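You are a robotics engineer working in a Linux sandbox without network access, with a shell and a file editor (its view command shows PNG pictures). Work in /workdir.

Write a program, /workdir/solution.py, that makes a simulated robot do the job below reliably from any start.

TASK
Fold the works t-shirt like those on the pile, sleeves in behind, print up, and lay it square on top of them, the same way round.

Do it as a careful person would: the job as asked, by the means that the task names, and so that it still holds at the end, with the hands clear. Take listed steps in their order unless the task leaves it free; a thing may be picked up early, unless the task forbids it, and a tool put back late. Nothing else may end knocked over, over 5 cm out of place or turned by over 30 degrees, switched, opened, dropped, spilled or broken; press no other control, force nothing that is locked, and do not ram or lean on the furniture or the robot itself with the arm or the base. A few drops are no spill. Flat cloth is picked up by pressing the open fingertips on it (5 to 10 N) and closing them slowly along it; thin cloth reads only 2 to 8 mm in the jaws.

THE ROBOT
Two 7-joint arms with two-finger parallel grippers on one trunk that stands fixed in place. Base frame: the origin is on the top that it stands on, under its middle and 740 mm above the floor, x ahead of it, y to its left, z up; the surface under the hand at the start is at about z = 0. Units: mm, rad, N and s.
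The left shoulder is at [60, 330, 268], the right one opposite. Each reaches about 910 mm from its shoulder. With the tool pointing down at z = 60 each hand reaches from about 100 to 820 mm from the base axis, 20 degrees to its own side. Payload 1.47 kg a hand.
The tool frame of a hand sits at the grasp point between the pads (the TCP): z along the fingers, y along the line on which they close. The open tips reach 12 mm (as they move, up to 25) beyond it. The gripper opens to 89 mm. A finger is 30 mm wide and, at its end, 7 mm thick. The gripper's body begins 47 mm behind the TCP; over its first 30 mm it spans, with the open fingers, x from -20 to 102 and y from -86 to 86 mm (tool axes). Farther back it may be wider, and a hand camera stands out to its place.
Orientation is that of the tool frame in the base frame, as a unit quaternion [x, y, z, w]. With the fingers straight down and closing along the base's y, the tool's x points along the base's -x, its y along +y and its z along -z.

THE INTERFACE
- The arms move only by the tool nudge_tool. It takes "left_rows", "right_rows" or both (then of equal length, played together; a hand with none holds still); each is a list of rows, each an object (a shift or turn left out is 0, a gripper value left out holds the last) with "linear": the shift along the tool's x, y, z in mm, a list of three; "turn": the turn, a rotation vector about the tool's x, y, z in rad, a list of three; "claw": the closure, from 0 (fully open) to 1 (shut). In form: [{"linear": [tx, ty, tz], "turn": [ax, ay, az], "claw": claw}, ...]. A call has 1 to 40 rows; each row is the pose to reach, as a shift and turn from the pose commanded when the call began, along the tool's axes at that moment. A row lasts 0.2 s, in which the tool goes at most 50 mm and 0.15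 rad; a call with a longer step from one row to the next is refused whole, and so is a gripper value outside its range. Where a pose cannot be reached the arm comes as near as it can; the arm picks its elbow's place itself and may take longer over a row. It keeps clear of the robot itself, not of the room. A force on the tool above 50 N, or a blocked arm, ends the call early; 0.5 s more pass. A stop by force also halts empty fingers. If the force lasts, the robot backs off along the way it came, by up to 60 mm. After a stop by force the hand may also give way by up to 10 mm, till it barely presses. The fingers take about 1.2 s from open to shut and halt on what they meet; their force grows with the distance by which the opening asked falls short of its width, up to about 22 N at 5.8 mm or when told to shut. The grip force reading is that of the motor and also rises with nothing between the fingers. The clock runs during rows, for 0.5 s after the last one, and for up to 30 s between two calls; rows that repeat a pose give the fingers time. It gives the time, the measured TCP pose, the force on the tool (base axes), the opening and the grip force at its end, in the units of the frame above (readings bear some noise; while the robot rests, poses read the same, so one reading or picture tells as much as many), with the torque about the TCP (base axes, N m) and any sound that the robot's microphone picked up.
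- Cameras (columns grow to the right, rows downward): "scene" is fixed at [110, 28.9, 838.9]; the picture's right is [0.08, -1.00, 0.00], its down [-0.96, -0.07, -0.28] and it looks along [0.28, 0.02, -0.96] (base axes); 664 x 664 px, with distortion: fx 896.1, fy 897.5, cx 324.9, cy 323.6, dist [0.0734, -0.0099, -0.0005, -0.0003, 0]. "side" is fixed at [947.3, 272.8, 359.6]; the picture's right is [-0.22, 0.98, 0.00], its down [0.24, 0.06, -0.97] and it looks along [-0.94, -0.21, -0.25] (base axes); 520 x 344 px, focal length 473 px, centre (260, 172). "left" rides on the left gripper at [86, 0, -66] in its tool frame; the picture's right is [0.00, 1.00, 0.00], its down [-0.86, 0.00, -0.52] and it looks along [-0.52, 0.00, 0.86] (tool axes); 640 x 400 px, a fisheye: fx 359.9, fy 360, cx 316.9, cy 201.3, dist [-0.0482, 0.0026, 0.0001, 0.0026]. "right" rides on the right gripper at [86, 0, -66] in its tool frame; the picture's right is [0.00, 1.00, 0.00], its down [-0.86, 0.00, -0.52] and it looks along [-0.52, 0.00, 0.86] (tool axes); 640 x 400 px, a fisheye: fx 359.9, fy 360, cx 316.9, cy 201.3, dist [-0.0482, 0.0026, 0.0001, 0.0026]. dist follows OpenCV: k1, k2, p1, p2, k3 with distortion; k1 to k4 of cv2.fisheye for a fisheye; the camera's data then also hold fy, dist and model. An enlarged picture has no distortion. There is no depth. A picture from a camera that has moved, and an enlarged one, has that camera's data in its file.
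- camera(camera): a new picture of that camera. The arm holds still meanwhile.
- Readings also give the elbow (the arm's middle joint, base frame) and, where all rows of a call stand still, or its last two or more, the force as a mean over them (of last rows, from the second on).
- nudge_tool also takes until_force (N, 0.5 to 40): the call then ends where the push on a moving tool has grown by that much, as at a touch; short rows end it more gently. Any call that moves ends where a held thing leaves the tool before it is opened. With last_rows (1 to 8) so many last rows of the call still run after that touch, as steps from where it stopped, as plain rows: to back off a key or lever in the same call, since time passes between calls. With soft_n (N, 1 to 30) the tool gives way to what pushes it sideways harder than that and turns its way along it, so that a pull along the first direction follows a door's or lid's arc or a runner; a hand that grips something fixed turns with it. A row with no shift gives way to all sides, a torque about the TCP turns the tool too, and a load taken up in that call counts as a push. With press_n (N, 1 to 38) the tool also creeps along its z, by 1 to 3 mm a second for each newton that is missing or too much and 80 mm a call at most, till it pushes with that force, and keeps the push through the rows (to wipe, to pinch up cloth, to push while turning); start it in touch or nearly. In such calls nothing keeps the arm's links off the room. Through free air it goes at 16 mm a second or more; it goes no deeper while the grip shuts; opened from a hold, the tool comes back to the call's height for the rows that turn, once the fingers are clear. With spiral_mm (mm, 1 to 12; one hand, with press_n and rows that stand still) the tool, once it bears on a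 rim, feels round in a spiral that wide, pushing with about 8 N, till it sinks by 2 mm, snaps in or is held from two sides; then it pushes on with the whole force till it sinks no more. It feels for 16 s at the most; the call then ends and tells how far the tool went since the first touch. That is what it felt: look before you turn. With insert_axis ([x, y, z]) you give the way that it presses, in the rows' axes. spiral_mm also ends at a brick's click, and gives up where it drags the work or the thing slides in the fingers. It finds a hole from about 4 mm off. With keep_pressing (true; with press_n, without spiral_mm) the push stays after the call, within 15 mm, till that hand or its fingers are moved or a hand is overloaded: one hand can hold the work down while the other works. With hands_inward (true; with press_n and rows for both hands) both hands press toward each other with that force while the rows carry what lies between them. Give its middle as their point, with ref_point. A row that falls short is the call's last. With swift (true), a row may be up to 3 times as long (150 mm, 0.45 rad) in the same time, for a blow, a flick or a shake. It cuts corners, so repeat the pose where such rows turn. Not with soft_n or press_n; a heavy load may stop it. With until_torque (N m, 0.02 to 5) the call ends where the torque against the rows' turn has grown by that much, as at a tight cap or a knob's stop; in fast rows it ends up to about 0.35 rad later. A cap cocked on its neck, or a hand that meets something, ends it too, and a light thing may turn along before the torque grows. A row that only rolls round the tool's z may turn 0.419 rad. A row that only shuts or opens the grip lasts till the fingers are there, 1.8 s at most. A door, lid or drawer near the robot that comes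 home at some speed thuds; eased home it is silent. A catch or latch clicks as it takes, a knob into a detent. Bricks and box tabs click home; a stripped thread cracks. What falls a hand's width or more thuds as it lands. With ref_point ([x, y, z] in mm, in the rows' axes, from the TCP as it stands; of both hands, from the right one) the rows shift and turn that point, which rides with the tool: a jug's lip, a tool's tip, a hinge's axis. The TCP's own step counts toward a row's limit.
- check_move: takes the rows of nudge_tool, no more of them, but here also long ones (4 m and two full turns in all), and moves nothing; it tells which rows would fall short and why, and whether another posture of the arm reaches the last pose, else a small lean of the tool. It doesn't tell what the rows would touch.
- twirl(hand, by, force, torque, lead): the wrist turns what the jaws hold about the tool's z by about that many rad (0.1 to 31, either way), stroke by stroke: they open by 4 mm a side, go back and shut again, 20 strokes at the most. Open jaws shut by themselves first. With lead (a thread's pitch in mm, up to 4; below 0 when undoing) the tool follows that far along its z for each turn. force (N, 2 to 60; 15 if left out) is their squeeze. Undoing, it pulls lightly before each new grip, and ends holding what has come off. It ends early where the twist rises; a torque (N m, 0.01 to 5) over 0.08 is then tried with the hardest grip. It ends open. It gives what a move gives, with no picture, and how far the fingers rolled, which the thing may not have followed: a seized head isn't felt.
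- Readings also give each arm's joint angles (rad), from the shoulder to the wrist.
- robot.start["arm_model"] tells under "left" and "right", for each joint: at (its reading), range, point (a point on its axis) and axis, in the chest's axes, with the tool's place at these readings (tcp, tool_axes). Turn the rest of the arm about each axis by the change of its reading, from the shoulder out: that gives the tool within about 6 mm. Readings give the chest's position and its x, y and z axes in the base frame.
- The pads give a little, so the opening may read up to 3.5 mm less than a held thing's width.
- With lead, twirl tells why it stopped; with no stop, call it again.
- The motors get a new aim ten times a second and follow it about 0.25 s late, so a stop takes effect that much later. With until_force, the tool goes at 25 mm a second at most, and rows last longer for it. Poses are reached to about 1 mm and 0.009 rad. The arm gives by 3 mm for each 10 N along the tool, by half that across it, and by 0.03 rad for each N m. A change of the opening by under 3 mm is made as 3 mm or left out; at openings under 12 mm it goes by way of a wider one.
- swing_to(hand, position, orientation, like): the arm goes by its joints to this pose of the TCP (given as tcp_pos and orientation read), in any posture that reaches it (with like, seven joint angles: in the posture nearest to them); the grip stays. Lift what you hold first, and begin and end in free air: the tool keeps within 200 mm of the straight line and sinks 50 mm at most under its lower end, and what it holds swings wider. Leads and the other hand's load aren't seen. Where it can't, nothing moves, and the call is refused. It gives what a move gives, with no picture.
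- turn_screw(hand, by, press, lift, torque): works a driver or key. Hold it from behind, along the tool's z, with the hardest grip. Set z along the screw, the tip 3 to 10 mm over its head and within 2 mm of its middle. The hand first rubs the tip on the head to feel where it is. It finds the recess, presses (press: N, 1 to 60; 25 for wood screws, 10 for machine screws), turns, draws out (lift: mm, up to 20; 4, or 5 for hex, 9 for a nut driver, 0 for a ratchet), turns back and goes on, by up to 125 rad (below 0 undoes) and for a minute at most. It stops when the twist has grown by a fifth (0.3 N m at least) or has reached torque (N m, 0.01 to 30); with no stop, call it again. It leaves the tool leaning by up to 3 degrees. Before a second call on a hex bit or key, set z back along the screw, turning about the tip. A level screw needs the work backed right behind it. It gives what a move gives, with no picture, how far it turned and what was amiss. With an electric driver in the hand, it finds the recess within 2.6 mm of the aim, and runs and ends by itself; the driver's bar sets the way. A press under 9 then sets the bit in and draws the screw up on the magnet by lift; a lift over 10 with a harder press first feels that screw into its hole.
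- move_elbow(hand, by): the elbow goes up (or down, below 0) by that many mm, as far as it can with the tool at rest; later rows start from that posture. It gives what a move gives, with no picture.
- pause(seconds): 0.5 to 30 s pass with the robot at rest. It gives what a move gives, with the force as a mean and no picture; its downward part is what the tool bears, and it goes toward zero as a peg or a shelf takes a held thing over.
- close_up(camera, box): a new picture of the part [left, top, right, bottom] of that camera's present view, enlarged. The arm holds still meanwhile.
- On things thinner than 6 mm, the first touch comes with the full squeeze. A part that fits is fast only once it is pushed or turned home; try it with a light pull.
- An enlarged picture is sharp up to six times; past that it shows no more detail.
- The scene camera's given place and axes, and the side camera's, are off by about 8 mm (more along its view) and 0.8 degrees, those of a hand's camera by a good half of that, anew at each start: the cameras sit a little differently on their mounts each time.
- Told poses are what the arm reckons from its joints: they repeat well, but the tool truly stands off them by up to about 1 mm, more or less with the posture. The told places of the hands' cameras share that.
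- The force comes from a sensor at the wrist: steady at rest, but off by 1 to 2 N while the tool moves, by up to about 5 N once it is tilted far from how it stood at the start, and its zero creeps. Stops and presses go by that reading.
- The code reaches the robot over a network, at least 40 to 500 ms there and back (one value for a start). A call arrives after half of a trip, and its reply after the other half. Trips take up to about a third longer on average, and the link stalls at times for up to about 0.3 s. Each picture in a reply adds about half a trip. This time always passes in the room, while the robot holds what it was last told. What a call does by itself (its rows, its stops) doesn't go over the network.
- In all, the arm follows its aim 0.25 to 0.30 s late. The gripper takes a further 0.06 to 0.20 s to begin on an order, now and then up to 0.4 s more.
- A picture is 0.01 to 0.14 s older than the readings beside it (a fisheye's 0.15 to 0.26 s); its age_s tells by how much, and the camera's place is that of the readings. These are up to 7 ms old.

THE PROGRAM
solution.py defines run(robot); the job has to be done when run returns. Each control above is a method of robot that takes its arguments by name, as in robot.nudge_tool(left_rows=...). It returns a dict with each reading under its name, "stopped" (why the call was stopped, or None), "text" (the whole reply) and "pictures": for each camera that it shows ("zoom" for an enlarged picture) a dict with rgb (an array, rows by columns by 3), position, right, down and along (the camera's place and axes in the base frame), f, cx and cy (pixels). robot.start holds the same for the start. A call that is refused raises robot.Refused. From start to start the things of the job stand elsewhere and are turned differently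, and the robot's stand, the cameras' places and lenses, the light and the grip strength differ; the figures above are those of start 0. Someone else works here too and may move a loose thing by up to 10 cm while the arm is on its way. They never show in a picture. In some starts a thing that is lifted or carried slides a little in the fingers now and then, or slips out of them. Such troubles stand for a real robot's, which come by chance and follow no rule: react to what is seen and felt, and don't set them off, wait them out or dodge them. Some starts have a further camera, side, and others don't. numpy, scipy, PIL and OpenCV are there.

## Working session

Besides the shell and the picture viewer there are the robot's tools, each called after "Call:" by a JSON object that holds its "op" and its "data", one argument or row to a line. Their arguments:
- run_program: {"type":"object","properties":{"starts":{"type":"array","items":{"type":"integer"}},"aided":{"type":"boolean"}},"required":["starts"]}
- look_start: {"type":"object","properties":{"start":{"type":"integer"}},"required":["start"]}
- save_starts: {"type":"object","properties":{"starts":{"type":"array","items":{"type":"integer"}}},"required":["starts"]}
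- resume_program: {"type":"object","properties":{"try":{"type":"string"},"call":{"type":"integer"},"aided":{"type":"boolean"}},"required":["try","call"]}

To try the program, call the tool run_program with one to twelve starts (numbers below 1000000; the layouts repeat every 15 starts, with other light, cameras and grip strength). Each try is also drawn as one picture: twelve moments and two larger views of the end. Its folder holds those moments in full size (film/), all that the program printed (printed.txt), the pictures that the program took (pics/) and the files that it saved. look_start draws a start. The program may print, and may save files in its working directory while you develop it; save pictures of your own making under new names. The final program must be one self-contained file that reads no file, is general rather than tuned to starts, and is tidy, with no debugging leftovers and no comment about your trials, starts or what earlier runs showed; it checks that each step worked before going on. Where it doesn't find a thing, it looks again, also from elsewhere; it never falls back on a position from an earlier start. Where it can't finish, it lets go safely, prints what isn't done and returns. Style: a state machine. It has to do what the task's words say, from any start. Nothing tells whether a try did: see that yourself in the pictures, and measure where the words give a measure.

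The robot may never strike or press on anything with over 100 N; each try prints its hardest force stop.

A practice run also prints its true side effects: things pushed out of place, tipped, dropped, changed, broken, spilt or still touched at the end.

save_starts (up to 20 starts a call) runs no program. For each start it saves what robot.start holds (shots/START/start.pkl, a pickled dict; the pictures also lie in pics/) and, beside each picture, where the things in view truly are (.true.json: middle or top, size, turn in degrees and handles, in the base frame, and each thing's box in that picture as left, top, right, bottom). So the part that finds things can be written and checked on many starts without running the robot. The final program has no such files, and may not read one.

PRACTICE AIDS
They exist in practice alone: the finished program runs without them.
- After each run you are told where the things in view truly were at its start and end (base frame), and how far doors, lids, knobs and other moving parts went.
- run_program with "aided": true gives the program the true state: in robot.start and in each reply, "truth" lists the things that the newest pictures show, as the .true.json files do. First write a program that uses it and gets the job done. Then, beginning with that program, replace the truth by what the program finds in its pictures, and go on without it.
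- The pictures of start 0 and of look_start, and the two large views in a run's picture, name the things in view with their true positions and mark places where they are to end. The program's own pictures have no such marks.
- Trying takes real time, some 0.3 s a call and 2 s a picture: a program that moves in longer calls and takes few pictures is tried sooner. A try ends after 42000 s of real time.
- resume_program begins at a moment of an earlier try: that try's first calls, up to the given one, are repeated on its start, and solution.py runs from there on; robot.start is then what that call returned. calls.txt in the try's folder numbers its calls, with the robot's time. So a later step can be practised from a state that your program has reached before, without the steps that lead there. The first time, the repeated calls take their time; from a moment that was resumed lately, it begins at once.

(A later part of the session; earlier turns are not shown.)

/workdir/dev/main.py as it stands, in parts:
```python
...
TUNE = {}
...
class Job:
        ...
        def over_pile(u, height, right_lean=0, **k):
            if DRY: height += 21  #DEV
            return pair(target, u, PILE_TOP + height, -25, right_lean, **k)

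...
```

```bash
cd /workdir; sed -n 520,940p dev/main.py; cat dev/build.py dev/dry.sh
```

```text
                if q[2] < 200:
                    self.go({hand: shifted(q, (40, 0), 200 - q[2])}, opening=WIDE_OPEN)
#DEV<

    def log(self, tag, reply):
        L = self.readings
        short = [k[:5] + " " + v[:110] for k, v in reply.items() if "out of reach" in k]
        say(f"#{self.calls} {tag} {L['time_s']:.0f}/{time.time()-T0:.0f}", *[f"|{rd(self.at(h))} F{self.force(h).round(1).tolist()} w{self.width(h)} e{rd(L[h + '_elbow'])}".replace(", ", ",") for h in HANDS], short or "", (reply.get("stopped") or "")[:120], reply.get("sound") or "")

    def snap(self, *cams):
        for c in cams:
            with suppress(Setback, KeyError):
                self.call("camera", camera=c)
        self.truth()

    def truth(self):
        for t in self.readings.get("truth", []):
            if "own_corners" in t:
                say("   truth", *[str(rd(t[k])).replace(", ", ",") for k in ("own_corners", "neck", "top_z", "corners")])
            elif "yaw" in t:
                say("   tpile", rd(t["centre"]), t["yaw"])
#DEV>


# ---------------------------------------------------------------- the job

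def from_behind(y, x=380):
    """A viewing pose with the camera on the robot's side of the fingers."""
    return pose((x, y), 450, 0, (-22, 0))


def from_ahead(hand, xy, turn=0, lean=14):
    """A viewing pose with the camera on the far side of the fingers."""
    return pose(xy, 430, turn + CAMERA_AHEAD[hand], lean * way(turn))


ASIDE = {"left": pose((380, 150), 260, 180), "right": pose((400, -450), 260, -180)}     # clear of the half-folded shirt


class Job:
    """Each state is a method that does one step, checks it and returns the next state."""

    def __init__(self, robot):
        self.arms = Arms(robot)
        self.errors = {hand: np.zeros(6) for hand in HANDS}
        self.shirt = None       # the shirt's outline
        self.half = None        # the box of the folded shirt's top face, as it lies after the first fold
        self.slack = None       # by how much each shoulder falls short of lying flat
        self.smoothings = 0
        self.side_v = None      # where each hand takes the line of the side fold
        self.pile = None
        self.home = None        # the pile's own place, while it is away from there
        self.setbacks = 0
        self.undone = ["the shirt is not folded and on the pile"]

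    def view(self, hand, z):
        return View(corrected(self.arms.picture(hand), self.errors[hand]), z)

    def find(self, name, hand, box, z, measure):
        """Looks down on a box, and from other places if need be, until measure finds something in the view."""
        for offset in ((45, 0), (70, 90), (70, -90), (-20, 0)):
            self.arms.swing(hand, from_ahead(hand, box.point(*offset), box.turn, 22))
            found = measure(self.view(hand, z))
            if found is not None:
                return found
        raise Setback(f"{name} is not in sight")

    def find_pile(self, beyond_y=-np.inf):
        def measure(view):
            view.cloth[GRID[..., 1] < beyond_y] = 0
            boxes = [Box.around(outline) for outline in outlines(view)]
            boxes = [box for box in boxes if all(abs(box.size - FOLDED) < 35)]
            return min(boxes, key=lambda box: norm(box.centre - self.pile.centre), default=None)

        self.pile = self.find("the pile", "left", self.pile, PILE_TOP - 5, measure)
        self.arms.truth()  #DEV
        say("pile", self.pile)  #DEV

    def find_stack(self):
        """The box round the pile with the shirt on it, and the box of the print on top (None if that is hidden)."""
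        def measure(view):
            outline = outline_near(self.pile.centre, view)
            return None if outline is None else (outline, lettering(view, outline))

        self.shirt, letters = self.find("the pile", "left", self.pile, FOLDED_TOP, measure)
        stack = Box.around(self.shirt)
        self.arms.snap("side")  #DEV
        say("packet", stack, "print", letters, letters and rd(self.pile.local(letters.centre)))  #DEV
        return stack, letters

    def check_place(self, name, hands, outline, z):
        if any(displaced(self.view(hand, z), outline, self.arms.position(hand)[:2]) for hand in hands):
            raise Setback(f"{name} has been moved")

    def push_pile(self, goal):
        """Slides the pile sideways into a box, with both open fingertips against its lowest shirt."""
        arms, pile = self.arms, self.pile
        shift, turn = goal.centre - pile.centre, goal.turn - pile.turn
        along, across = Box((0, 0), pile.turn + turn / 2, (0, 0)).local(shift)
        side = np.sign(across)
        touch = np.clip(-along / abs(across), -0.4, 0.4) * pile.size[1] / 2    # so that the push aims at the middle
        lean = 8 if side > 0 else 0     # keeps the fingers off the shirt on top

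        def beside(share, gap=0, z=0):
            box = Box(pile.centre + share * shift, pile.turn + share * turn, pile.size)
            xy = box.point(touch, -side * (pile.size[1] / 2 + 15 + 0.2 * lean + gap))
            return {"left": pose(xy, 14.5 + 0.24 * lean + z, box.turn + 180 - 90 * side, lean * side * box.axes[1])}

        arms.swing("left", beside(0, 40, 150)["left"])
        self.check_place("the pile", ["left"], pile.outline(), PILE_TOP / 2)
        self.home = self.home or pile
        arms.go(beside(0, 40, 60), beside(0, 25), opening=WIDE_OPEN)
        arms.go(beside(0), beside(0.5), beside(1), speed=110)
        self.pile = goal
        arms.go(beside(1, 30, 10), beside(1, 40, 150))

    # The states, in their order.

    def survey(self):
        """Finds the shirt and the pile, and how the hand cameras sit on their mounts."""
        arms, shots = self.arms, []

        def shoot(hand, q):
            arms.swing(hand, q)
            shots.append((hand, arms.picture(hand)))
            return shots[-1][1]

        shoot("left", from_behind(480))
        for hand, y in (("right", -50), ("left", 700), ("right", -350), ("left", 250)):
            shoot(hand, from_behind(y))
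            found = sorted(outlines(*[View(picture, 15) for _, picture in shots]), key=area)
            if len(found) > 1:
                break
        else:
            raise Setback("the shirt and the pile are not both in sight")
        self.pile = Box.around(found.pop(np.argmin([unlike_pile(outline) for outline in found])))
        shirt = found[-1]
        shoot("right", from_ahead("right", (380, -220)))
        y = furthest(shirt, 50)[1]
        of_shirt = [shoot("left", from_behind(y)), shoot("left", from_ahead("left", (380, y)))]
        shoot("left", from_ahead("left", self.pile.centre, self.pile.turn, 22))
        self.errors = mount_errors(shots)
        self.shirt = outline_near(middle(shirt), *[View(corrected(p, self.errors["left"]), 6) for p in of_shirt])
        if self.shirt is None:
            raise Setback("the shirt is no longer in sight")
        say("pile", self.pile, "errors", {h: rd(e) for h, e in self.errors.items()})  #DEV
        return self.take_shoulders

    def take_shoulders(self):
        arms, opening = self.arms, TUNE["open1"]
        edge = shoulder_edges(self.shirt)
        if edge is None:
            raise Setback("the shirt's shoulders do not show")
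        turn = bearing(edge["left"] - edge["right"]) - 90
        say("grips", rd(turn), rd(edge["left"]), rd(edge["right"]))  #DEV

        def grip(hand, depth):
            if DRY: return pinching(hand, edge[hand] + depth * way(turn), DRY, turn + CAMERA_AHEAD[hand])  #DEV
            return pinching(hand, edge[hand] + depth * way(turn), 0, turn + CAMERA_AHEAD[hand])

        arms.hover({hand: grip(hand, 16) for hand in HANDS}, opening)
        self.check_place("the shirt", HANDS, self.shirt, 6)
        grips = {}
        for hand in HANDS:      # as near to the edge as the arm's own base allows
            least = max(TUNE["deep"][hand], round(CLEAR_OF_BASE - norm(edge[hand] - SHOULDER[hand][:2])))
            depth = next((d for d in range(least, 40, 4) if arms.reaches(hand, grip(hand, d - 4))), None)
            if depth is None:
                raise Setback(f"the {hand} hand does not reach its shoulder of the shirt")
            grips[hand] = grip(hand, depth)
            say("   depth", depth)  #DEV
        arms.pinch(grips, opening, 7)
        return self.fold_across

    def fold_across(self):
        """Hangs the shirt out, lays its lower half down away from the robot and its upper half back over that."""
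        arms, span = self.arms, TAUT_SPAN - 40
        hang = SHIRT_LENGTH - SHOULDER_V
        start = {hand: arms.at(hand) for hand in HANDS}
        aside = (start["left"][1] + start["right"][1]) / 2 - COLLAR_AT[1]

        def spread(v, z, lean=-30, share=0.0):
            x, y = COLLAR_AT + (v, share * aside)
            z += DRY  #DEV
            upright = min(z / 280, 1)
            return {hand: holding(hand, (x + lower * (1 - upright), y + side * span / 2), z - lower * upright,
                                  CAMERA_AHEAD[hand], (lean, 0))
                    for hand, side, lower in zip(HANDS, (1, -1), (0, TUNE["delta"]))}

        arms.carry({hand: shifted(q, (30, 0), 70) for hand, q in start.items()}, spread(75, 300, share=0.8),
                   spread(65, 540, share=0.5), spread(45, hang + 35, share=0.25), spread(25, hang + 35), speed=230)
        span += arms.tighten(TUNE["T"], 80)
        arms.truth()  #DEV
        fold, h = FOLDED[0], TUNE["h1"]
        arms.carry(spread(45, hang - 20), spread(fold + 48, h), spread(fold - 17, h - 10), spread(fold - 122, h - 105),
                   spread(SHOULDER_V + 75, 135, -22), spread(SHOULDER_V + 16, 65, -22), speed=190)
        # The last of the way is straight down, or the collar, which hangs ahead of the hands, would be tucked under.
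        arms.carry(spread(SHOULDER_V + 16, 14, -22), spread(SHOULDER_V - TUNE["pull"], 12, -22), speed=100)
        arms.release()
        arms.go(ASIDE, opening=WIDE_OPEN)
        return self.measure_half

    def measure_half(self):
        """Checks the first fold and finds, from the print and the folded edge, where the side folds belong."""
        def measure(view):
            outline = outline_near(expected.centre, view)
            letters = None if outline is None else lettering(view, outline)
            return None if letters is None else (outline, letters)

        expected = Box(COLLAR_AT + (FOLDED[0] / 2, 0), 0, FOLDED)
#DEV<
        if DRY:
            self.arms.swing("right", from_ahead("right", expected.point(45, 0), 0, 22))
            self.half, self.side_v, self.shirt = expected, {"left": 62, "right": 326}, Box(expected.centre, 0, (362, 500)).outline()
            self.slack = {"left": 5, "right": 25}
            return self.fetch_pile if self.smoothings else self.smooth_shoulders
#DEV>
        self.shirt, letters = self.find("the print", "right", expected, 10, measure)
        self.arms.truth()  #DEV
        v, u = (letters.local(self.shirt) + (PRINT_V, 0)).T
        on_fold = (abs(u) < FOLDED[1] / 2) & (v > PRINT_V + 100)
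        if on_fold.sum() < 100:
            raise Setback("the first fold came out far too short")
        skew, length = np.polyfit(u[on_fold], v[on_fold], 1)
        say("half", letters, "skew", round(np.degrees(skew), 1), "length", round(length), "collar", round(v[abs(u) < 100].min()), "sides", rd([u.min(), u.max()]))  #DEV
        if abs(length - FOLDED[0]) > 2 * TOLERANCE or abs(skew) > 0.25:
            raise Setback("the first fold came out askew or at the wrong length")
        frame = Box(letters.centre, letters.turn - np.degrees(skew) / 2, letters.size)
        self.half = Box(frame.point(length / 2 - PRINT_V, 0), frame.turn, (length, FOLDED[1]))
        v, u = (self.half.local(self.shirt) + (length / 2, 0)).T
        fold = v[abs(u - FOLDED[1] / 2) < 15].max()
        hem = 2 * fold + 25 - SHIRT_LENGTH      # the bend of the fold takes up some of the length
        self.side_v = {"left": max(hem + TUNE["hem"], SHOULDER_V + 4), "right": fold - 26}
        self.slack = {hand: v[abs(u - SIDE[hand] * SLOPE_U) < 4].min() - SLOPE_V for hand in HANDS}
        say("slack", rd(list(self.slack.values())), "v", rd(list(self.side_v.values())))  #DEV
        return self.smooth_shoulders if max(self.slack.values()) > 8 and self.smoothings < 2 else self.fetch_pile

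    def smooth_shoulders(self):
        """Strokes the ridge that the landing leaves in the shoulders out towards the robot."""
        arms, half = self.arms, self.half

        def tips(hand, v):
            xy = half.point(v - half.size[0] / 2, SIDE[hand] * SLOPE_U)
            return holding(hand, xy, 12 + DRY, half.turn + CAMERA_AHEAD[hand], -22 * half.axes[0])

        start = {hand: tips(hand, SLOPE_V + self.slack[hand]) for hand in HANDS}
        self.smoothings += 1
        arms.hover(start, 12)
        arms.stroke(start, {hand: tips(hand, SLOPE_V + min(self.slack[hand], 0) - TUNE["over"]) for hand in HANDS}, 4)
        arms.go(ASIDE, opening=WIDE_OPEN)
        return self.measure_half

    def fetch_pile(self):
        """Slides the pile in beside the shirt."""
        shirt_y = self.shirt[:, 1].max()
        self.find_pile(shirt_y + 15)
        pile = self.pile
        turn = pile.turn + np.clip(PILE_TURN - pile.turn, -18, 18)
        y = max(PILE_AT[1], shirt_y + 165 + 130 * abs(way(turn)[1]))
        if pile.centre[1] > y + 30:
            sideways = (pile.turn + turn) / 2 - 90
            slant = np.clip(nearest_turn(bearing([PILE_AT[0], y] - pile.centre) - sideways, 0), -20, 20)
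            heading = way(sideways + slant)
            goal = Box(pile.centre + heading * (y - pile.centre[1]) / heading[1], turn, pile.size)
            say("goal", goal, round(slant))  #DEV
            if DRY: self.pile = goal; return self.take_side  #DEV
            self.push_pile(goal)
            self.find_pile(shirt_y + 15)
            if norm(self.pile.centre - goal.centre) > 50:
                raise Setback("the pile did not slide along")
        return self.take_side

    def take_side(self):
        """Pinches all layers on the line of the left side fold, at the hem and at the first fold."""
        arms, half, opening = self.arms, self.half, TUNE["open2"]
        grips = {hand: pinching(hand, half.point(self.side_v[hand] - half.size[0] / 2, TUNE["u"]), 3, half.turn + CAMERA_AHEAD[hand])
                 for hand in HANDS}
        grips = {hand: shifted(q, z=DRY) for hand, q in grips.items()}  #DEV
        say("side grips", rd(list(self.side_v.values())))  #DEV
        arms.hover(grips, opening)
        self.check_place("the shirt", HANDS, self.shirt, 8)
        arms.pinch(grips, opening, TUNE["press"])
        return self.lay_on_pile

    def lay_on_pile(self):
        """Lifts the shirt, lays its right side on the pile going right and its middle back over that."""
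        arms, half = self.arms, self.half
        target = Box(self.pile.point(-8, 0), self.pile.turn, half.size)
        v = {"left": self.side_v["left"] - 3, "right": self.side_v["right"] + 3}
        edge, h, ridge = FOLDED[1] / 2, TUNE["h"], TUNE["open2"] / 2 - 3

        def pair(box, u, z, *leans, tilt=0.0, drop=0.0, back=0.0):
            return {hand: holding(hand, box.point(v[hand] - half.size[0] / 2 - back * TUNE["drift"] - drop * TUNE["drop"] * 1.2, u), z - SIDE[hand] * drop * TUNE["drop"] / 2, box.turn + CAMERA_AHEAD[hand],
                                  lean * box.axes[1] + (hand == "left") * tilt * TUNE["tilt"] * box.axes[0])
                    for hand, lean in zip(HANDS, leans)}

        def over_pile(u, height, right_lean=0, **k):
            if DRY: height += 21  #DEV
            return pair(target, u, PILE_TOP + height, -25, right_lean, **k)

        arms.carry(pair(half, edge, 70 + DRY, 0, 0), pair(half, edge + 10, 230, -20, 0, tilt=1), pair(half, edge + 60, 420, -20, 0, tilt=1, drop=1),
                   pair(half, edge + 150, 550, -20, 0, tilt=1, drop=1), over_pile(90, 505, tilt=1, drop=1, back=1), speed=200)
        arms.carry(over_pile(75, 455, tilt=1, drop=1, back=1), over_pile(5, 345, tilt=1, drop=0.6, back=0.6), over_pile(50 - edge, h + 8, tilt=1, drop=0.2, back=0.2), over_pile(-60 - edge, h + 3, tilt=1), speed=170)
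        arms.carry(over_pile(-edge, h - 3, tilt=1), over_pile(92 - edge, h - 80, tilt=1), over_pile(184 - edge, h - 172, -8, tilt=0.7),
                   over_pile(edge - ridge, 24, -15), speed=160)
        arms.release()
        arms.go({"left": shifted(arms.at("left"), (40, 40), 70), "right": shifted(arms.at("right"), (0, -60), 90)}, opening=WIDE_OPEN)
        arms.swing("right", pose((420, -480), 300, -180))
        if DRY: return None  #DEV
        return self.inspect

    def inspect(self):
        """Checks that the print is on top and that the shirt keeps within the pile's edges."""
        stack, letters = self.find_stack()
        self.undone = []
#DEV<
        if letters is not None and "unflip" in TUNE:
            v, u = (letters.local(self.shirt) + (PRINT_V, 0)).T
            edge = v[abs(u + 100) < 4].min()
            say("collar edge", round(edge), round(v[abs(u + 75) < 20].min()))
            if edge > 16 and TUNE["unflip"] > 0:
                TUNE["unflip"] -= 1
                arms = self.arms
                q = holding("left", letters.point(edge + 4 - PRINT_V, -95), PILE_TOP + 22, letters.turn + 180, -22 * letters.axes[0])
                arms.swing("left", shifted(q, (30, 0), 140))
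                arms.go({"left": shifted(q, z=40)}, opening=12)
                arms.go({"left": q}, speed=100)
                arms.play({"left": [q] * 7}, press_n=3)
                arms.snap("left")
                q = shifted(arms.at("left"), -(edge + 10) * letters.axes[0])
                arms.go({"left": q}, speed=40)
                arms.go({"left": shifted(q, z=60)}, {"left": shifted(q, (60, 0), 130)})
                arms.go({"left": arms.at("left")}, opening=WIDE_OPEN)
                return self.inspect
            return None
#DEV>
        if letters is None:
            self.undone.append("the print does not lie flat on top")
        elif abs(self.pile.local(letters.centre)[1]) > TOLERANCE or abs(letters.turn - self.pile.turn) > 10:
            self.undone.append("the shirt does not lie square on the pile")
        if np.any(abs(self.pile.local(stack.outline())) > FOLDED / 2 + TOLERANCE):
            self.undone.append("the shirt sticks out over the pile")
        return self.return_pile

    def return_pile(self):
        """Slides the pile back to its place, and looks whether it has arrived."""
        if self.home and abs(self.home.local(self.pile.centre)[1]) > 15:
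            self.push_pile(self.home)
            return self.relocate_pile
        return self.finish

    def relocate_pile(self):
        stack = self.find_stack()[0]
        self.pile = Box(stack.centre, stack.turn, self.pile.size)
        if self.home and abs(self.home.local(self.pile.centre)[1]) > 15 and self.setbacks < MOST_SETBACKS:
            self.setbacks += 1
            return self.return_pile
        return self.finish

    def finish(self):
        if self.home and norm(self.home.centre - self.pile.centre) > 2 * TOLERANCE:
            self.undone.append("the pile is not back in its place")
        print("Not done: " + "; ".join(self.undone) if self.undone else "Done: the shirt lies folded on the pile.")

    def recover(self, state, setback):
        """Lets go safely. Returns the state from which to try again, or the one that tidies up."""
        print(f"In {state.__name__}: {setback}.")
        say("SETBACK", setback)  #DEV
        self.arms.snap("side", "scene")  #DEV
        self.arms.let_go()
        self.setbacks += 1
        tidying = state in (self.inspect, self.return_pile, self.relocate_pile)
        if self.setbacks >= MOST_SETBACKS or state == self.measure_half:
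            return self.finish if tidying or not self.home else self.relocate_pile
        if tidying:
            return self.relocate_pile
        return self.measure_half if self.half else self.survey


def run(robot):
    job = Job(robot)
#DEV<
    TUNE.update(deep=dict(left=6, right=6), delta=13, h1=307, pull=15, hem=8, open2=66, press=9, u=139, h=268, T=2.7, open1=50, over=4, tilt=0, drop=0, drift=0)
    t = [t for t in robot.start.get("truth", []) if "own_corners" in t]
    if t and robot.start["time_s"] < 1:
        variant = VARIANTS.get(int(np.argmin(norm(np.array(LAYOUTS) - t[0]["centre"][:2]))), {})
        TUNE.update(variant); globals().update({k: v for k, v in variant.items() if k.isupper()})
        say(variant)
#DEV>
    state = job.survey
#DEV<
    if robot.start["time_s"] > 1:
        name, (t, errors, pile, side_v, length) = min(RESUME.items(), key=lambda kv: abs(kv[1][0] - robot.start["time_s"]))
        TUNE.update(unflip=0); TUNE.update(RVARIANTS.get(name, {})); say(name, RVARIANTS.get(name), "errors", errors)
        job.errors = {h: np.array(e, float) for h, e in errors.items()}
        job.pile, job.side_v = Box(*pile), dict(zip(HANDS, side_v))
        job.arms.yaw = dict(CAMERA_AHEAD); job.arms.trail = []
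        l, r = job.arms.position("left")[:2], job.arms.position("right")[:2]
        b = Box((l + r) / 2, bearing(r - l), (0, 0))
        job.half = Box(b.point(length / 2 - sum(side_v) / 2, -139), b.turn, (length, FOLDED[1]))
        say("pile", job.pile)
        state = job.lay_on_pile
#DEV>
    while state:
        say("==", state.__name__)  #DEV
        try:
            state = state()
        except Setback as setback:
            state = job.recover(state, setback)
#DEV<
LAYOUTS = [(329,128),(327,36),(319,43),(308,-146),(333,86),(345,77),(343,70),(320,-158),(348,75),(325,-90),(342,-59),(326,44),(309,-99),(317,69),(332,46)]
WIDE = dict(SHOULDER_GRIP=177, SHOULDER_V=64, TAUT_SPAN=435)
VARIANTS = {}
RESUME = {76: (119.3, {'left': [4, 4, -6, 4, -2, 2], 'right': [2, 1, 1, -3, 2, 1]}, ([386.0, 142.0], -4.9, [354.0, 282.0]), [70, 328], 358), 84: (103.2, {'left': [-1, 1, 3, -4, 4, 1], 'right': [3, -3, -4, 2, 5, -1]}, ([390.0, 137.0], -5.6, [352.0, 282.0]), [84, 335], 366), 68: (84.5, {'left': [4, 3, -4, 1, 3, -2], 'right': [4, 0, -2, 0, -2, 8]}, ([384.0, 152.0], -5.4, [351.0, 280.0]), [88, 337], 365), 72: (100.2, {'left': [2, -1, -2, -1, -1, 2], 'right': [6, 2, -3, 0, -4, -2]}, ([391.0, 132.0], -5.5, [350.0, 280.0]), [92, 340], 371), 55: (94.9, {'left': [4, -4, -1, 4, 1, -5], 'right': [0, -3, 4, -4, -3, 6]}, ([393.0, 129.0], -5.0, [346.0, 278.0]), [90, 336], 366)}
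RVARIANTS = {76: dict(film=1)}
#DEV>
import re,sys
s=open('/workdir/dev/main.py').read()
if len(sys.argv)>1:
    s=re.sub(r'#DEV<\n.*?#DEV>\n','',s,flags=re.S)
    s=''.join(l for l in s.splitlines(True) if '#DEV' not in l)
    s=re.sub(r'\n{4,}','\n\n\n',s).rstrip()+'\n'
open('/workdir/solution.py','w').write(s)
#!/bin/bash
cd /workdir/dev; sed -i "s/^DRY = 0/DRY = ${D:-1}/" main.py; python3 build.py; OMP_NUM_THREADS=1 python3 fake3.py "$@" | grep -v survey; sed -i 's/^DRY = .*/DRY = 0/' main.py; python3 build.py
```

```bash
cd /workdir; ls runs | tail -30; cat dev/pk.py dev/pleat.py dev/rs.py dev/edge.py dev/fl.py dev/vw.py
```

```text
022_start58
022_start59
023_start60
023_start61
023_start62
023_start63
023_start64
023_start65
023_start67
023_start68
023_start70
023_start72
023_start73
023_start74
024_start48
024_start62
024_start75
024_start76
024_start81
024_start82
024_start83
024_start84
024_start85
024_start86
024_start87
024_start89
025_start84
026_start76
027_start72
028_start76
"""./py pk.py RUN [index]: packets in the pile's frame (white box = pile 352x277)"""
from vw import *
import os; os.chdir('/tmp')
run=int(sys.argv[1]); idx=int(sys.argv[2]) if len(sys.argv)>2 else -2
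S=sorted(int(f.split('start')[1]) for f in glob.glob(f'/workdir/runs/{run:03d}_start*'))
ims=[]
for s in S:
    L=open(f'/workdir/runs/{run:03d}_start{s}/log.txt').read().split('\n')
    P=[l for l in L if l.startswith('packet')]
    if len(P)<-idx: continue
    i=L.index(P[idx]); T=[l for l in L[:i] if 'tpile' in l and ', 29]' in l]
    if T: x,y,_,t=map(float,re.findall(r'-?[\d.]+',T[-1])); t-=90
    else: x,y,t=map(float,re.findall(r'-?[\d.]+',[l for l in L[:i] if l.startswith('pile')][-1])[:3]); x-=4
    p=cload(high(run,s,'left')[idx]); a=np.array([np.cos(np.radians(t)),np.sin(np.radians(t))]); b=np.array([-a[1],a[0]])
    V,U=np.meshgrid(np.arange(225,-225,-1.),np.arange(200,-200,-1.),indexing='ij')
    X=np.dstack([x+V*a[0]+U*b[0],y+V*a[1]+U*b[1],np.full(V.shape,56.)])
    import main as M
    im=cv2.remap(p['rgb'],*M.project(p,X),cv2.INTER_LINEAR)
    for k in (0,25):
        for r in (225-186-k,225+186+k): im[r,200-143:200+143:4 if k else 2]=(255,255,0) if not k else (255,0,0)
        for c in (200-143-k,200+143+k): im[225-186:225+186:4 if k else 2,c]=(255,255,0) if not k else (255,0,0)
    ims.append(label(im,s)); tr=[l for l in L[:i] if 'truth' in l]
    print(s,P[idx][7:],'top',tr[-1].split()[3] if tr else '')
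save(tile(ims,4))
from vw import *
import os; os.chdir('/tmp')
import main as M
rows=[]
for r in map(int,sys.argv[1:]):
  for d in sorted(glob.glob(f'/workdir/runs/{r:03d}_start*')):
    s=int(d.split('start')[1]); t=open(d+'/log.txt').read()
    if '== inspect' not in t: continue
    if r==24:
        f=[f for f in pics(r,s,'left') if abs(json.load(open(f[:-4]+'.json'))['position'][2]-462)<22 and int(os.path.basename(f)[:3])>50][1]
    else: f=high(r,s,'left')[-t.count('\npacket')]
    p=cload(f); v=M.View(p,52); o=M.outline_near(np.array((400,140)),v); let=M.lettering(v,o)
    if let is None: print(s,'none'); continue
    V,U=(let.local(o)+(141,0)).T
    e=[round(V[abs(U-u)<w].min()) for u,w in ((115,4),(75,20),(0,5),(-75,20),(-100,4),(-115,4))]
    A,B=np.meshgrid(np.arange(125,-25,-1.),np.arange(160,-160,-1.),indexing='ij')
    X=np.dstack([let.centre[0]+(A-141)*let.axes[0,0]+B*let.axes[1,0],let.centre[1]+(A-141)*let.axes[0,1]+B*let.axes[1,1],np.full(A.shape,52.)])
    im=cv2.remap(p['rgb'],*M.project(p,X),cv2.INTER_CUBIC).astype(float); im=np.clip((im/np.median(im[...,2])-0.2)*200,0,255).astype(np.uint8)
    im[125,::4]=(255,0,0)
    rows.append((e[4]-e[0],s,e,label(im,f"{s} {e[3]-e[1]} {e[5]-e[0]}")))
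rows.sort(key=lambda r:r[2][3]+r[2][5])
for r in rows: print(*r[1:3],end='; ')
save(tile([r[3] for r in rows],5))
"""./py rs.py RUN...: inspection pictures of resumed tries"""
from vw import *
import os; os.chdir('/tmp')
import main as M
ims=[]
for r in map(int,sys.argv[1:]):
  for d in sorted(glob.glob(f'/workdir/runs/{r:03d}_start*')):
    s=int(d.split('start')[1]); t=open(d+'/log.txt').read()
    x,y,tn=map(float,re.findall(r'-?[\d.]+',re.findall(r'\npile Box.*',t)[-1])[:3]); x-=4
    a=M.way(tn); b=M.way(tn+90)
    F=[f for f in pics(r,s,'left') if abs(json.load(open(f[:-4]+'.json'))['position'][2]-520)<25]
    for f in F[-t.count('\npacket'):]:
        p=cload(f); V,U=np.meshgrid(np.arange(210,-215,-1.1),np.arange(175,-175,-1.1),indexing='ij')
        X=np.dstack([x+V*a[0]+U*b[0],y+V*a[1]+U*b[1],np.full(V.shape,56.)])
        im=cv2.remap(p['rgb'],*M.project(p,X),cv2.INTER_CUBIC).astype(float); im=np.clip((im/np.median(im[...,2])-0.2)*200,0,255).astype(np.uint8)
        ims.append(label(im,f'{r}/{s}'))
    print(r,t.split('errors')[0],re.findall(r'collar edge (.*)',t))
save(tile(ims,5))
"""survey error of the shoulder grips against truth, and the edge in the hover pictures"""
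from vw import *
import os; os.chdir('/tmp')
import main as M
ref=np.array(start_truth(0)['own_corners'])[:,:2]
ims=[]
for r in (20,22,23,24):
  for d in sorted(glob.glob(f'/workdir/runs/{r:03d}_start*')):
    t=open(d+'/log.txt').read(); s=int(d.split('start')[1])
    m=re.search(r'grips (-?\d+) \[(-?\d+), (-?\d+)\] \[(-?\d+), (-?\d+)\]',t)
    if not m or s==63: continue
    a=np.array(list(map(int,m.groups())),float); dep=list(map(int,re.findall(r'depth (\d+)',t)[:2]))
    c=np.array(start_truth(s)['own_corners'])[:,:2]
    A,B=c-c.mean(0),ref-ref.mean(0); th=np.arctan2((A[:,0]*B[:,1]-A[:,1]*B[:,0]).sum(),(A*B).sum()); R=np.array([[np.cos(th),-np.sin(th)],[np.sin(th),np.cos(th)]])
    to=lambda p:(p-c.mean(0))@R.T+ref.mean(0)
    h=re.search(r'skew (\S+) length (\d+)',t)
    e=[a[1:3],a[3:5]]; ref_e=[]
    for hand,p in zip(M.HANDS,e):
        f=[f for f in pics(r,s,hand)[1:] if json.load(open(f[:-4]+'.json'))['position'][2]<200]
        if not f or r==20: ref_e.append(np.nan); continue
        pic=cload(f[0]); w=M.way(a[0]); V,U=np.meshgrid(np.arange(70,-50,-1.),np.arange(60,-60,-1.),indexing='ij')
        X=np.dstack([p[0]+V*w[0]-U*w[1],p[1]+V*w[1]+U*w[0],np.full(V.shape,6.)]); im=cv2.remap(pic['rgb'],*M.project(pic,X),cv2.INTER_LINEAR)
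        rr,g,b=np.moveaxis(cv2.GaussianBlur(im.astype(np.float32),(0,0),1),-1,0); cl=(b-rr>.1*(b+rr+20))&(b>g)
        col=cl[:,55:65].mean(1)>.5; ref_e.append(V[np.max(np.nonzero(col)),0] if col.any() else np.nan)
        im[70,50:70]=(255,0,0)
        if r>22: ims.append(label(cv2.resize(im,None,fx=1.3,fy=1.3),s))
    if h:
        sk,ln=float(h[1]),int(h[2]); h1,de={20:(316,0),22:(306,10),23:(304,12),24:(307,13)}[r]
        lv,rv=ln+np.radians(sk)*205-h1, ln-np.radians(sk)*205-h1+de
    else: lv=rv=np.nan
    print(r,s,'L',to(e[0]).round(),'R',to(e[1]).round(),'close',ref_e,'dep',dep,'gripv %.0f %.0f'%(lv,rv))
save(tile(ims,10))
from vw import *
r,s=int(sys.argv[1]),int(sys.argv[2])
R=lambda f:np.array(Image.open(f).convert('RGB'))
L,S,D=pics(r,s,'left'),pics(r,s,'scene'),pics(r,s,'side')
ims=[]
for k in range(len(S)):
    ims.append(label(np.hstack([fit(R(L[k])[:,:420],290),fit(R(S[k]),290),fit(R(D[k]),290)]),k))
save(tile(ims[1:],2))
import sys, json, glob, os
from lib import *
from PIL import Image
def load(path):
    p=json.load(open(path[:-4]+'.json'))
    for k in ('position','right','down','along'): p[k]=np.array(p[k],float)
    p['rgb']=np.array(Image.open(path).convert('RGB'))
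    return p
def grid(im,xr,yr,res,step=100):
    im=im.copy()
    for x in range(int(np.ceil(xr[0]/step))*step,int(xr[1])+1,step):
        r=int((xr[1]-x)/res); 
        cv2.putText(im,str(x),(2,r+4),0,0.4,(255,0,0),1)
        for y in range(int(np.ceil(yr[0]/step))*step,int(yr[1])+1,step):
            c=int((yr[1]-y)/res); cv2.drawMarker(im,(c,r),(255,0,0),cv2.MARKER_CROSS,5,1)
    for y in range(int(np.ceil(yr[0]/step))*step,int(yr[1])+1,step):
        c=int((yr[1]-y)/res); cv2.putText(im,str(y),(c-14,12),0,0.4,(255,0,0),1)
    return im
def omap(path,z=3,xr=(-50,750),yr=(-700,950),res=1.5):
    return grid(ortho(load(path),z,xr,yr,res),xr,yr,res)
def save(im,name='/workdir/pics/v.png'): Image.fromarray(im).save(name)
def tile(ims,cols):
    h=max(i.shape[0] for i in ims); w=max(i.shape[1] for i in ims)
    rows=(len(ims)+cols-1)//cols
    M=np.zeros((h*rows,w*cols,3),np.uint8)
    for k,i in enumerate(ims): M[(k//cols)*h:(k//cols)*h+i.shape[0],(k%cols)*w:(k%cols)*w+i.shape[1]]=i
    return M
def pics(run,start,cam='*'):
    return sorted(f for f in glob.glob(f'/workdir/runs/{run:03d}_start{start}/pics/*_{cam}.png'))
def label(im,t):
    im=np.ascontiguousarray(im); cv2.putText(im,str(t),(30,im.shape[0]-8),0,0.6,(255,255,0),2); return im
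def fit(im,h):
    return cv2.resize(im,(int(im.shape[1]*h/im.shape[0]),h),interpolation=cv2.INTER_AREA)
def both(fl,fr,z=3,xr=(50,720),yr=(-620,480),res=2.0):
    a,c=ortho(load(fl),z,xr,yr,res),ortho(load(fr),z,xr,yr,res)
    ys=np.arange(yr[1],yr[0],-res)[None,:]
    mid=(load(fl)['position'][1]+load(fr)['position'][1])/2
    da,dc=a.max(2)<45,c.max(2)<45
    use=np.where(da&~dc,False,np.where(dc&~da,True,ys>mid))
    return grid(np.where(use[...,None],a,c),xr,yr,res)
def start_truth(s):
    for f in glob.glob(f'/workdir/shots/{s%15}/pics/*.true.json'):
        for t in json.load(open(f))['things']:
            if 'own_corners' in t: return t
def mark(im,p,xr,yr,res,c=(255,255,0),r=3):
    cv2.circle(im,(int(round((yr[1]-p[1])/res)),int(round((xr[1]-p[0])/res))),r,c,1)
import ast,re
def errs(run,s):
    for l in open(f'/workdir/runs/{run:03d}_start{s}/log.txt'):
        if 'errors' in l: return {k:np.array(v,float) for k,v in ast.literal_eval(l.split('errors')[1].strip()).items()}
def cload(f):
    import cal
    m=re.search(r'(\d+)_start(\d+)',f); p=load(f)
    return cal.corrected(p,errs(int(m[1]),int(m[2]))['left' if 'left' in os.path.basename(f) else 'right'])
def cmap(f,z,xr,yr,res): return grid(ortho(cload(f),z,xr,yr,res),xr,yr,res)
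def cboth(fl,fr,z,xr,yr,res):
    pl,pr=cload(fl),cload(fr); a,c=ortho(pl,z,xr,yr,res),ortho(pr,z,xr,yr,res)
    ys=np.arange(yr[1],yr[0],-res)[None,:]; mid=(pl['position'][1]+pr['position'][1])/2
    da,dc=a.max(2)<45,c.max(2)<45
    return grid(np.where(np.where(da&~dc,False,np.where(dc&~da,True,ys>mid))[...,None],a,c),xr,yr,res)
def high(run,s,cam): return [f for f in pics(run,s,cam)[1:] if json.load(open(f[:-4]+'.json'))['position'][2]>480]
```

```bash
cd /workdir; dev/py pk.py 24 -2 | tail -20
```

```text
48 Box([403, 153] -2.9 [374, 292]) print Box([355, 172] -3.2 [38, 182]) [-48, 24] top 75
75 Box([405, 159] -6.0 [394, 282]) print Box([345, 162] -6.2 [36, 186]) [-49, -1] top 76
76 Box([383, 156] -4.8 [355, 295]) print Box([343, 181] -3.8 [36, 182]) [-47, 35] top 84
81 Box([402, 176] -4.2 [371, 289]) print Box([351, 180] -4.3 [36, 189]) [-47, 9] top 82
82 Box([406, 126] 2.9 [359, 289]) print Box([362, 126] 4.0 [36, 181]) [-47, 0] top 85
83 Box([380, 153] -5.2 [359, 292]) print Box([337, 179] -4.6 [35, 185]) [-51, 34] top 93
84 Box([354, 487] 4.7 [368, 298]) print Box([301, 506] 3.2 [38, 177]) [-43, 39] top 79
85 Box([384, 128] -5.0 [364, 299]) print Box([338, 135] -8.1 [37, 186]) [-53, 0] top 85
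86 Box([402, 142] -4.8 [357, 290]) print Box([359, 146] -4.1 [37, 188]) [-42, -3] top 74
87 Box([387, 146] -7.5 [351, 290]) print Box([346, 175] -6.2 [39, 180]) [-48, 34] top 90
89 Box([405, 128] 6.3 [357, 282]) print Box([362, 118] 5.4 [37, 182]) [-50, -4] top 79
```

```bash
cd /workdir; dev/py pk.py 23 -2 | tail -20
```

```text
60 Box([397, 136] -5.0 [346, 290]) print Box([346, 142] -4.7 [37, 180]) [-48, 0] top 89
61 Box([378, 164] -7.0 [372, 296]) print Box([340, 174] -3.1 [38, 180]) [-45, 2] top 76
63 Box([397, 129] -7.6 [371, 283]) print Box([345, 136] -6.2 [36, 179]) [-53, -3] top 88
64 Box([382, 168] -4.3 [369, 301]) print Box([332, 163] -6.6 [38, 184]) [-58, -2] top 90
67 Box([407, 126] 2.7 [359, 281]) print Box([360, 122] 2.5 [38, 179]) [-45, -3] top 81
68 Box([386, 154] -4.6 [360, 296]) print Box([335, 157] -4.6 [38, 183]) [-50, 0] top 95
70 Box([385, 164] -5.0 [373, 303]) print Box([343, 169] -2.7 [36, 188]) [-51, 5] top 94
72 Box([386, 132] -2.6 [367, 290]) print Box([337, 144] -5.5 [35, 183]) [-55, 6] top 82
73 Box([379, 142] -4.6 [367, 293]) print Box([338, 144] -4.0 [37, 177]) [-49, -6] top 92
74 Box([411, 137] 8.0 [367, 287]) print Box([358, 122] 5.5 [39, 183]) [-52, -3] top 89
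```

View /workdir/pics/v.png

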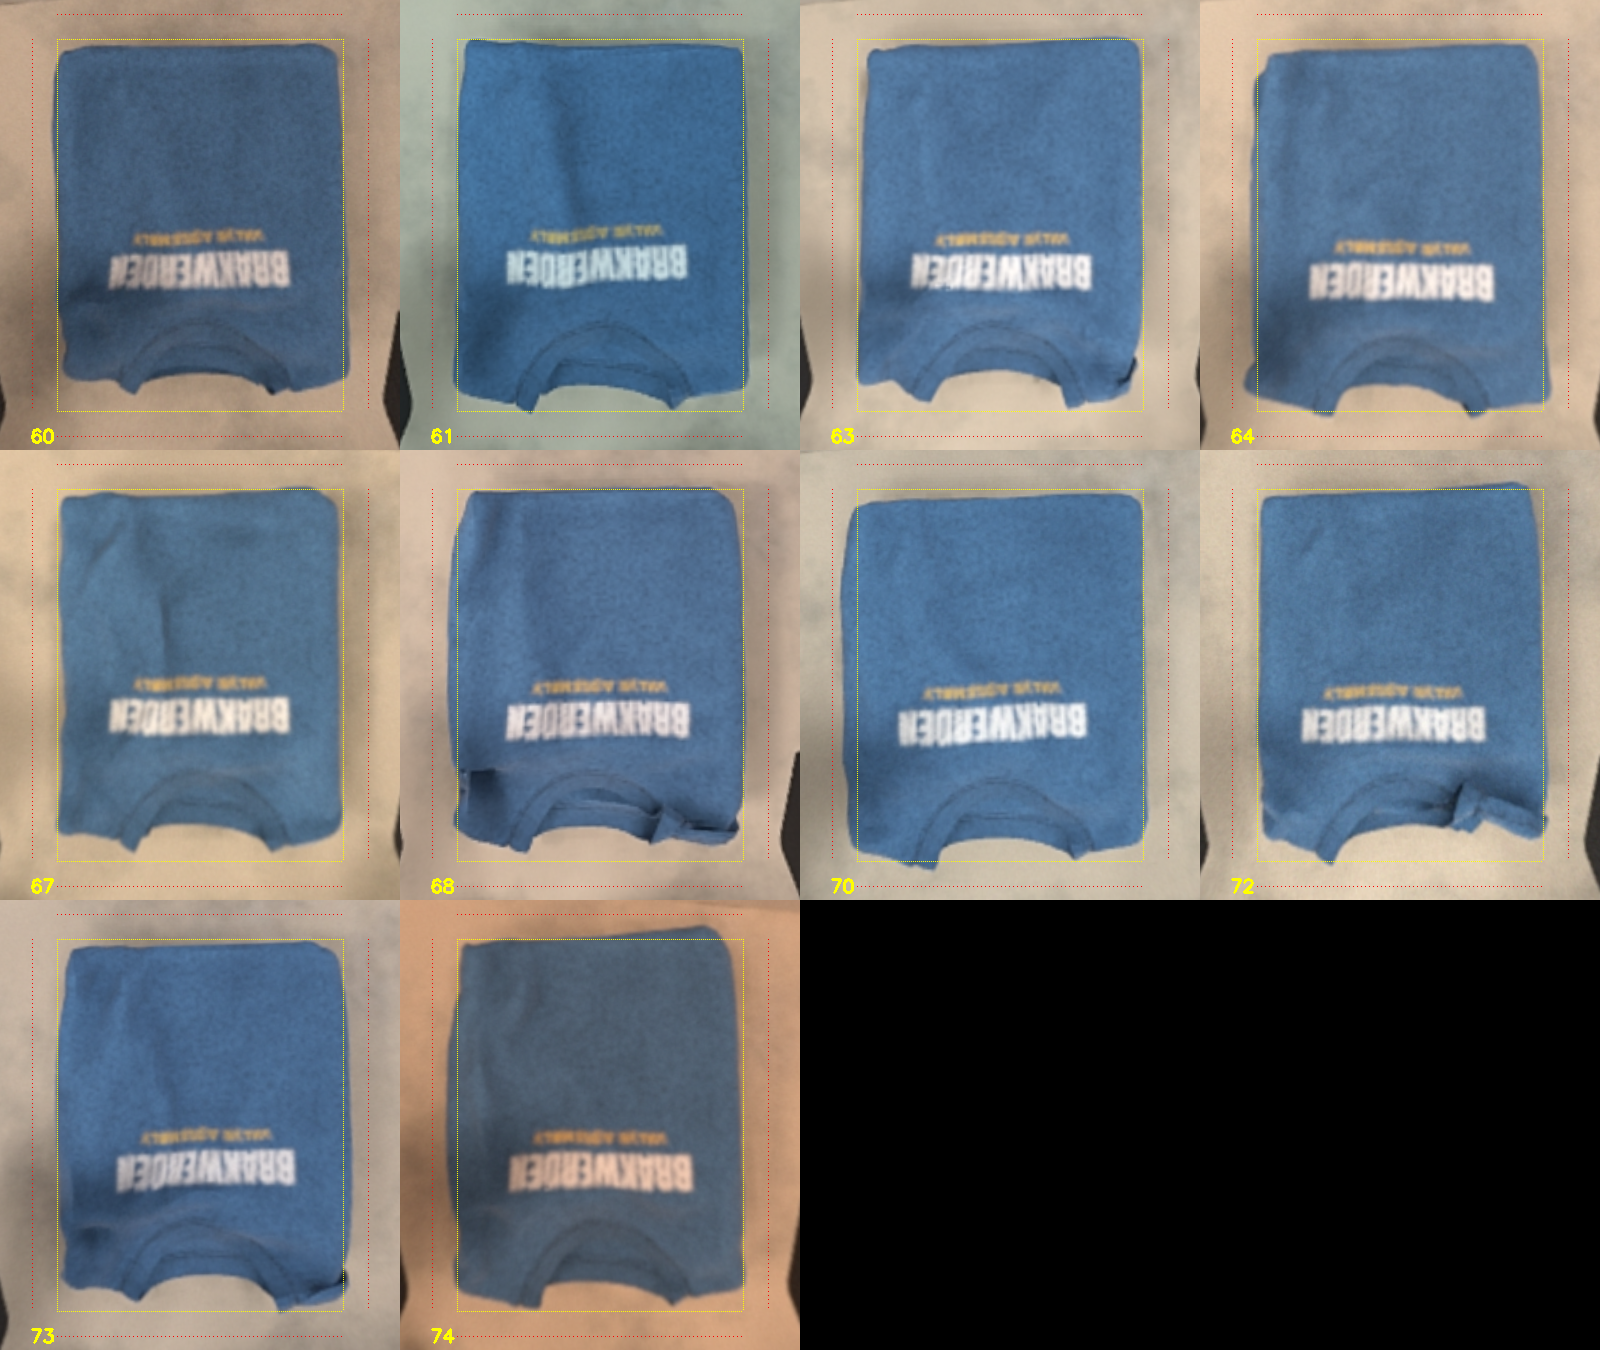

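```bash
cd /workdir; for r in 020 022 023 024; do for d in runs/${r}_start*; do s=${d##*start}; v=$(grep -m1 '^{' $d/log.txt | cut -c1-70); g=$(grep 'side grips' $d/log.txt | tail -1); h=$(grep '^half' $d/log.txt | tail -1 | sed 's/.*skew/skew/'); echo "$r $s $g $h $v"; done; done; grep -n "h=" dev/main20.py dev/main22.py dev/main23.py | cut -c1-220
```

```text
020 30 side grips [127, 356] skew -1.8 length 384 collar 11 sides [-262, 273] {}
020 31   {'pull': 15}
020 32 side grips [104, 336] skew -6.2 length 372 collar -3 sides [-209, 295] {'SHOULDER_GRIP': 177, 'SHOULDER_V': 64, 'TAUT_SPAN': 420}
020 33 side grips [122, 348] skew -4.5 length 381 collar 1 sides [-268, 285] {'SHOULDER_GRIP': 177, 'SHOULDER_V': 64, 'TAUT_SPAN': 420, 'pull': 15}
020 34 side grips [95, 332] skew -4.4 length 367 collar 8 sides [-236, 250] {}
020 35 side grips [98, 332] skew -5.2 length 369 collar 2 sides [-268, 268] {'pull': 15, 'lean3': 30}
020 37 side grips [116, 345] skew -3.4 length 378 collar 10 sides [-260, 295] {'SHOULDER_GRIP': 177, 'SHOULDER_V': 64, 'TAUT_SPAN': 420, 'lean3': 30
020 38 side grips [112, 344] skew -3.8 length 376 collar 12 sides [-226, 265] {'open2': 60, 'press': 8, 'u': 138}
020 39 side grips [116, 346] skew -1.1 length 378 collar 13 sides [-225, 279] {'deep': 10, 'pull': 25}
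020 41 side grips [88, 330] skew -5.1 length 364 collar 1 sides [-216, 271] {'SHOULDER_GRIP': 177, 'SHOULDER_V': 64, 'TAUT_SPAN': 420, 'pull': 15,
020 42 side grips [99, 333] skew -6.1 length 370 collar 8 sides [-260, 278] {'pull': 15, 'h': 276}
020 44 side grips [87, 337] skew -0.6 length 367 collar 9 sides [-218, 269] {'hem': 14}
022 45 side grips [84, 331] skew -3.7 length 363 collar 6 sides [-257, 254] 
022 46 side grips [80, 330] skew -4.8 length 361 collar 0 sides [-216, 277] 
022 47 side grips [75, 323] skew -2.9 length 355 collar 1 sides [-226, 262] 
022 48   
022 49 side grips [94, 337] skew -2.5 length 368 collar 12 sides [-269, 250] 
022 50 side grips [86, 335] skew -1.2 length 364 collar 10 sides [-269, 261] 
022 52 side grips [75, 323] skew -3.6 length 355 collar 0 sides [-258, 281] 
022 53 side grips [75, 325] skew -0.9 length 354 collar 4 sides [-237, 296] 
022 55 side grips [90, 336] skew -2.1 length 366 collar 7 sides [-250, 239] 
022 57 side grips [99, 339] skew -3.0 length 370 collar 12 sides [-260, 290] 
022 58 side grips [75, 328] skew -1.2 length 356 collar 4 sides [-219, 261] 
022 59 side grips [91, 342] skew 1.8 length 367 collar 15 sides [-233, 280] 
023 60 side grips [83, 335] skew 0.7 length 361 collar 15 sides [-257, 249] {}
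023 61 side grips [85, 336] skew 2.6 length 360 collar 4 sides [-247, 276] {'T': 1.8}
023 62   {'bulge': 25}
023 63 side grips [76, 332] skew -2.8 length 365 collar 14 sides [-246, 266] {'T': 1.8, 'open1': 62}
023 64 side grips [89, 338] skew -1.4 length 366 collar 9 sides [-236, 285] {'bulge': 25, 'open1': 62}
023 65   
023 67 side grips [78, 333] skew -0.2 length 361 collar 14 sides [-261, 263] {'open1': 62}
023 68 side grips [88, 337] skew -0.6 length 365 collar 14 sides [-217, 266] {'T': 1.8, 'bulge': 25, 'open1': 62}
023 70 side grips [80, 334] skew 0.5 length 362 collar 4 sides [-266, 270] {'bulge': 25}
023 72 side grips [92, 340] skew -1.7 length 371 collar 6 sides [-257, 257] {'T': 1.8}
023 73 side grips [75, 331] skew -0.4 length 358 collar 10 sides [-237, 252] {'open1': 62}
023 74 side grips [92, 339] skew -1.3 length 369 collar 16 sides [-238, 264] {'T': 1.8, 'bulge': 25, 'open1': 62}
024 48 side grips [88, 338] skew -1.8 length 367 collar 6 sides [-253, 273] {'pat': 2}
024 62 side grips [72, 329] skew -1.7 length 359 collar 3 sides [-233, 253] {'pat': 1}
024 75 side grips [115, 351] skew -2.6 length 382 collar 0 sides [-166, 280] {'pat': 1}
024 76 side grips [70, 328] skew -0.6 length 358 collar 2 sides [-279, 253] {'pat': 2, 'pull': 5}
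024 81 side grips [112, 349] skew 0.0 length 376 collar 7 sides [-210, 282] {'pat': 2, 'open1': 60}
024 82 side grips [78, 333] skew -0.5 length 360 collar 4 sides [-261, 266] {'pat': 1, 'pull': 5}
024 83 side grips [83, 335] skew -0.2 length 363 collar 6 sides [-228, 261] {'pat': 2}
024 84 side grips [84, 335] skew -2.8 length 366 collar 5 sides [-259, 265] {'pat': 2, 'open1': 60}
024 85 side grips [81, 334] skew -2.3 length 364 collar 4 sides [-242, 250] {'pat': 1}
024 86 side grips [68, 327] skew 3.4 length 352 collar 9 sides [-235, 254] {'pat': 1, 'open2': 58, 'press': 8}
024 87 side grips [65, 326] skew 1.7 length 352 collar 7 sides [-265, 254] {'pat': 2, 'open2': 58, 'press': 8}
024 89 side grips [68, 328] skew -2.3 length 358 collar 2 sides [-223, 242] {'pat': 1}
dev/main20.py:50:    print(*a, file=LOG, flush=True)
dev/main20.py:830:    TUNE.update(deep=6, h1=316, pull=5, hem=22, open2=66, press=9, u=136, h=268, lean3=15)
dev/main20.py:848:  9: dict(deep=10, pull=25), 11: dict(WIDE, pull=15, open2=74, u=132), 12: dict(pull=15, h=276), 14: dict(hem=14)}
dev/main22.py:50:    print(*a, file=LOG, flush=True)
dev/main22.py:836:    TUNE.update(deep=dict(left=12, right=6), delta=10, h1=306, pull=15, hem=20, open2=66, press=9, u=140, h=268, lean3=15)
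dev/main23.py:50:    print(*a, file=LOG, flush=True)
dev/main23.py:845:    TUNE.update(deep=dict(left=12, right=6), delta=12, h1=304, pull=15, hem=8, open2=66, press=9, u=139, h=268, T=2.4, open1=50, bulge=0)
```

```bash
cd /workdir; python3 - <<'E'
s=open('dev/main.py').read()
s=s.replace('over_pile(-60 - edge, h + 3, tilt=1)','over_pile(-TUNE["shoot"] - edge, h + 3, tilt=1)')
s=s.replace('tilt=0, drop=0, drift=0)','tilt=0, drop=0, drift=0, shoot=60)')
s=s.replace('RVARIANTS = {76: dict(film=1)}','RVARIANTS = {76: dict(shoot=25)}')
open('dev/main.py','w').write(s)
E
python3 dev/build.py
```

```text
(no output)
```

Call:
{"op": "resume_program", "data": {
  "try": "024_start76",
  "call": 64,
  "aided": true
}}

```text
start 76: the program ran to its end; ended at 145 s after 9 calls; force stops 0; side effects: wt pile was pushed out of place; picture: runs/029_start76/film.png
truly, at the start (base frame, mm): blue works t-shirt middle [327.0, 36.0, 12.0], its own corners (two of the hem, then the upper outer ends) [[621.0, -176.0, 10.0], [561.0, 250.0, 2.0], [176.0, 345.0, 7.0], [201.0, -183.0, 40.0]], the middle of its top edge [179.0, 47.0, 2.0], 56% lying open
truly, at the end (base frame, mm): blue works t-shirt middle [392.0, 150.0, 53.0], its own corners (two of the hem, then the upper outer ends) [[275.0, 169.0, 46.0], [291.0, 204.0, 49.0], [333.0, 118.0, 56.0], [348.0, 197.0, 40.0]], the middle of its top edge [226.0, 151.0, 46.0], 27% lying open; folded works t-shirt middle [382.0, 139.0, 29.0], turned 84.0 degrees; folded works t-shirt middle [366.0, 150.0, 9.0], turned 82.0 degrees; yellow hex key middle [330.0, -830.0, 45.0], turned 90.0 degrees
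```

```bash
cd /workdir; dev/py rs.py 26 28 29
```

```text
26 76 None  ['6 -4']
28 76 {'film': 1}  ['22 22']
29 76 {'shoot': 25}  ['10 -2']
```

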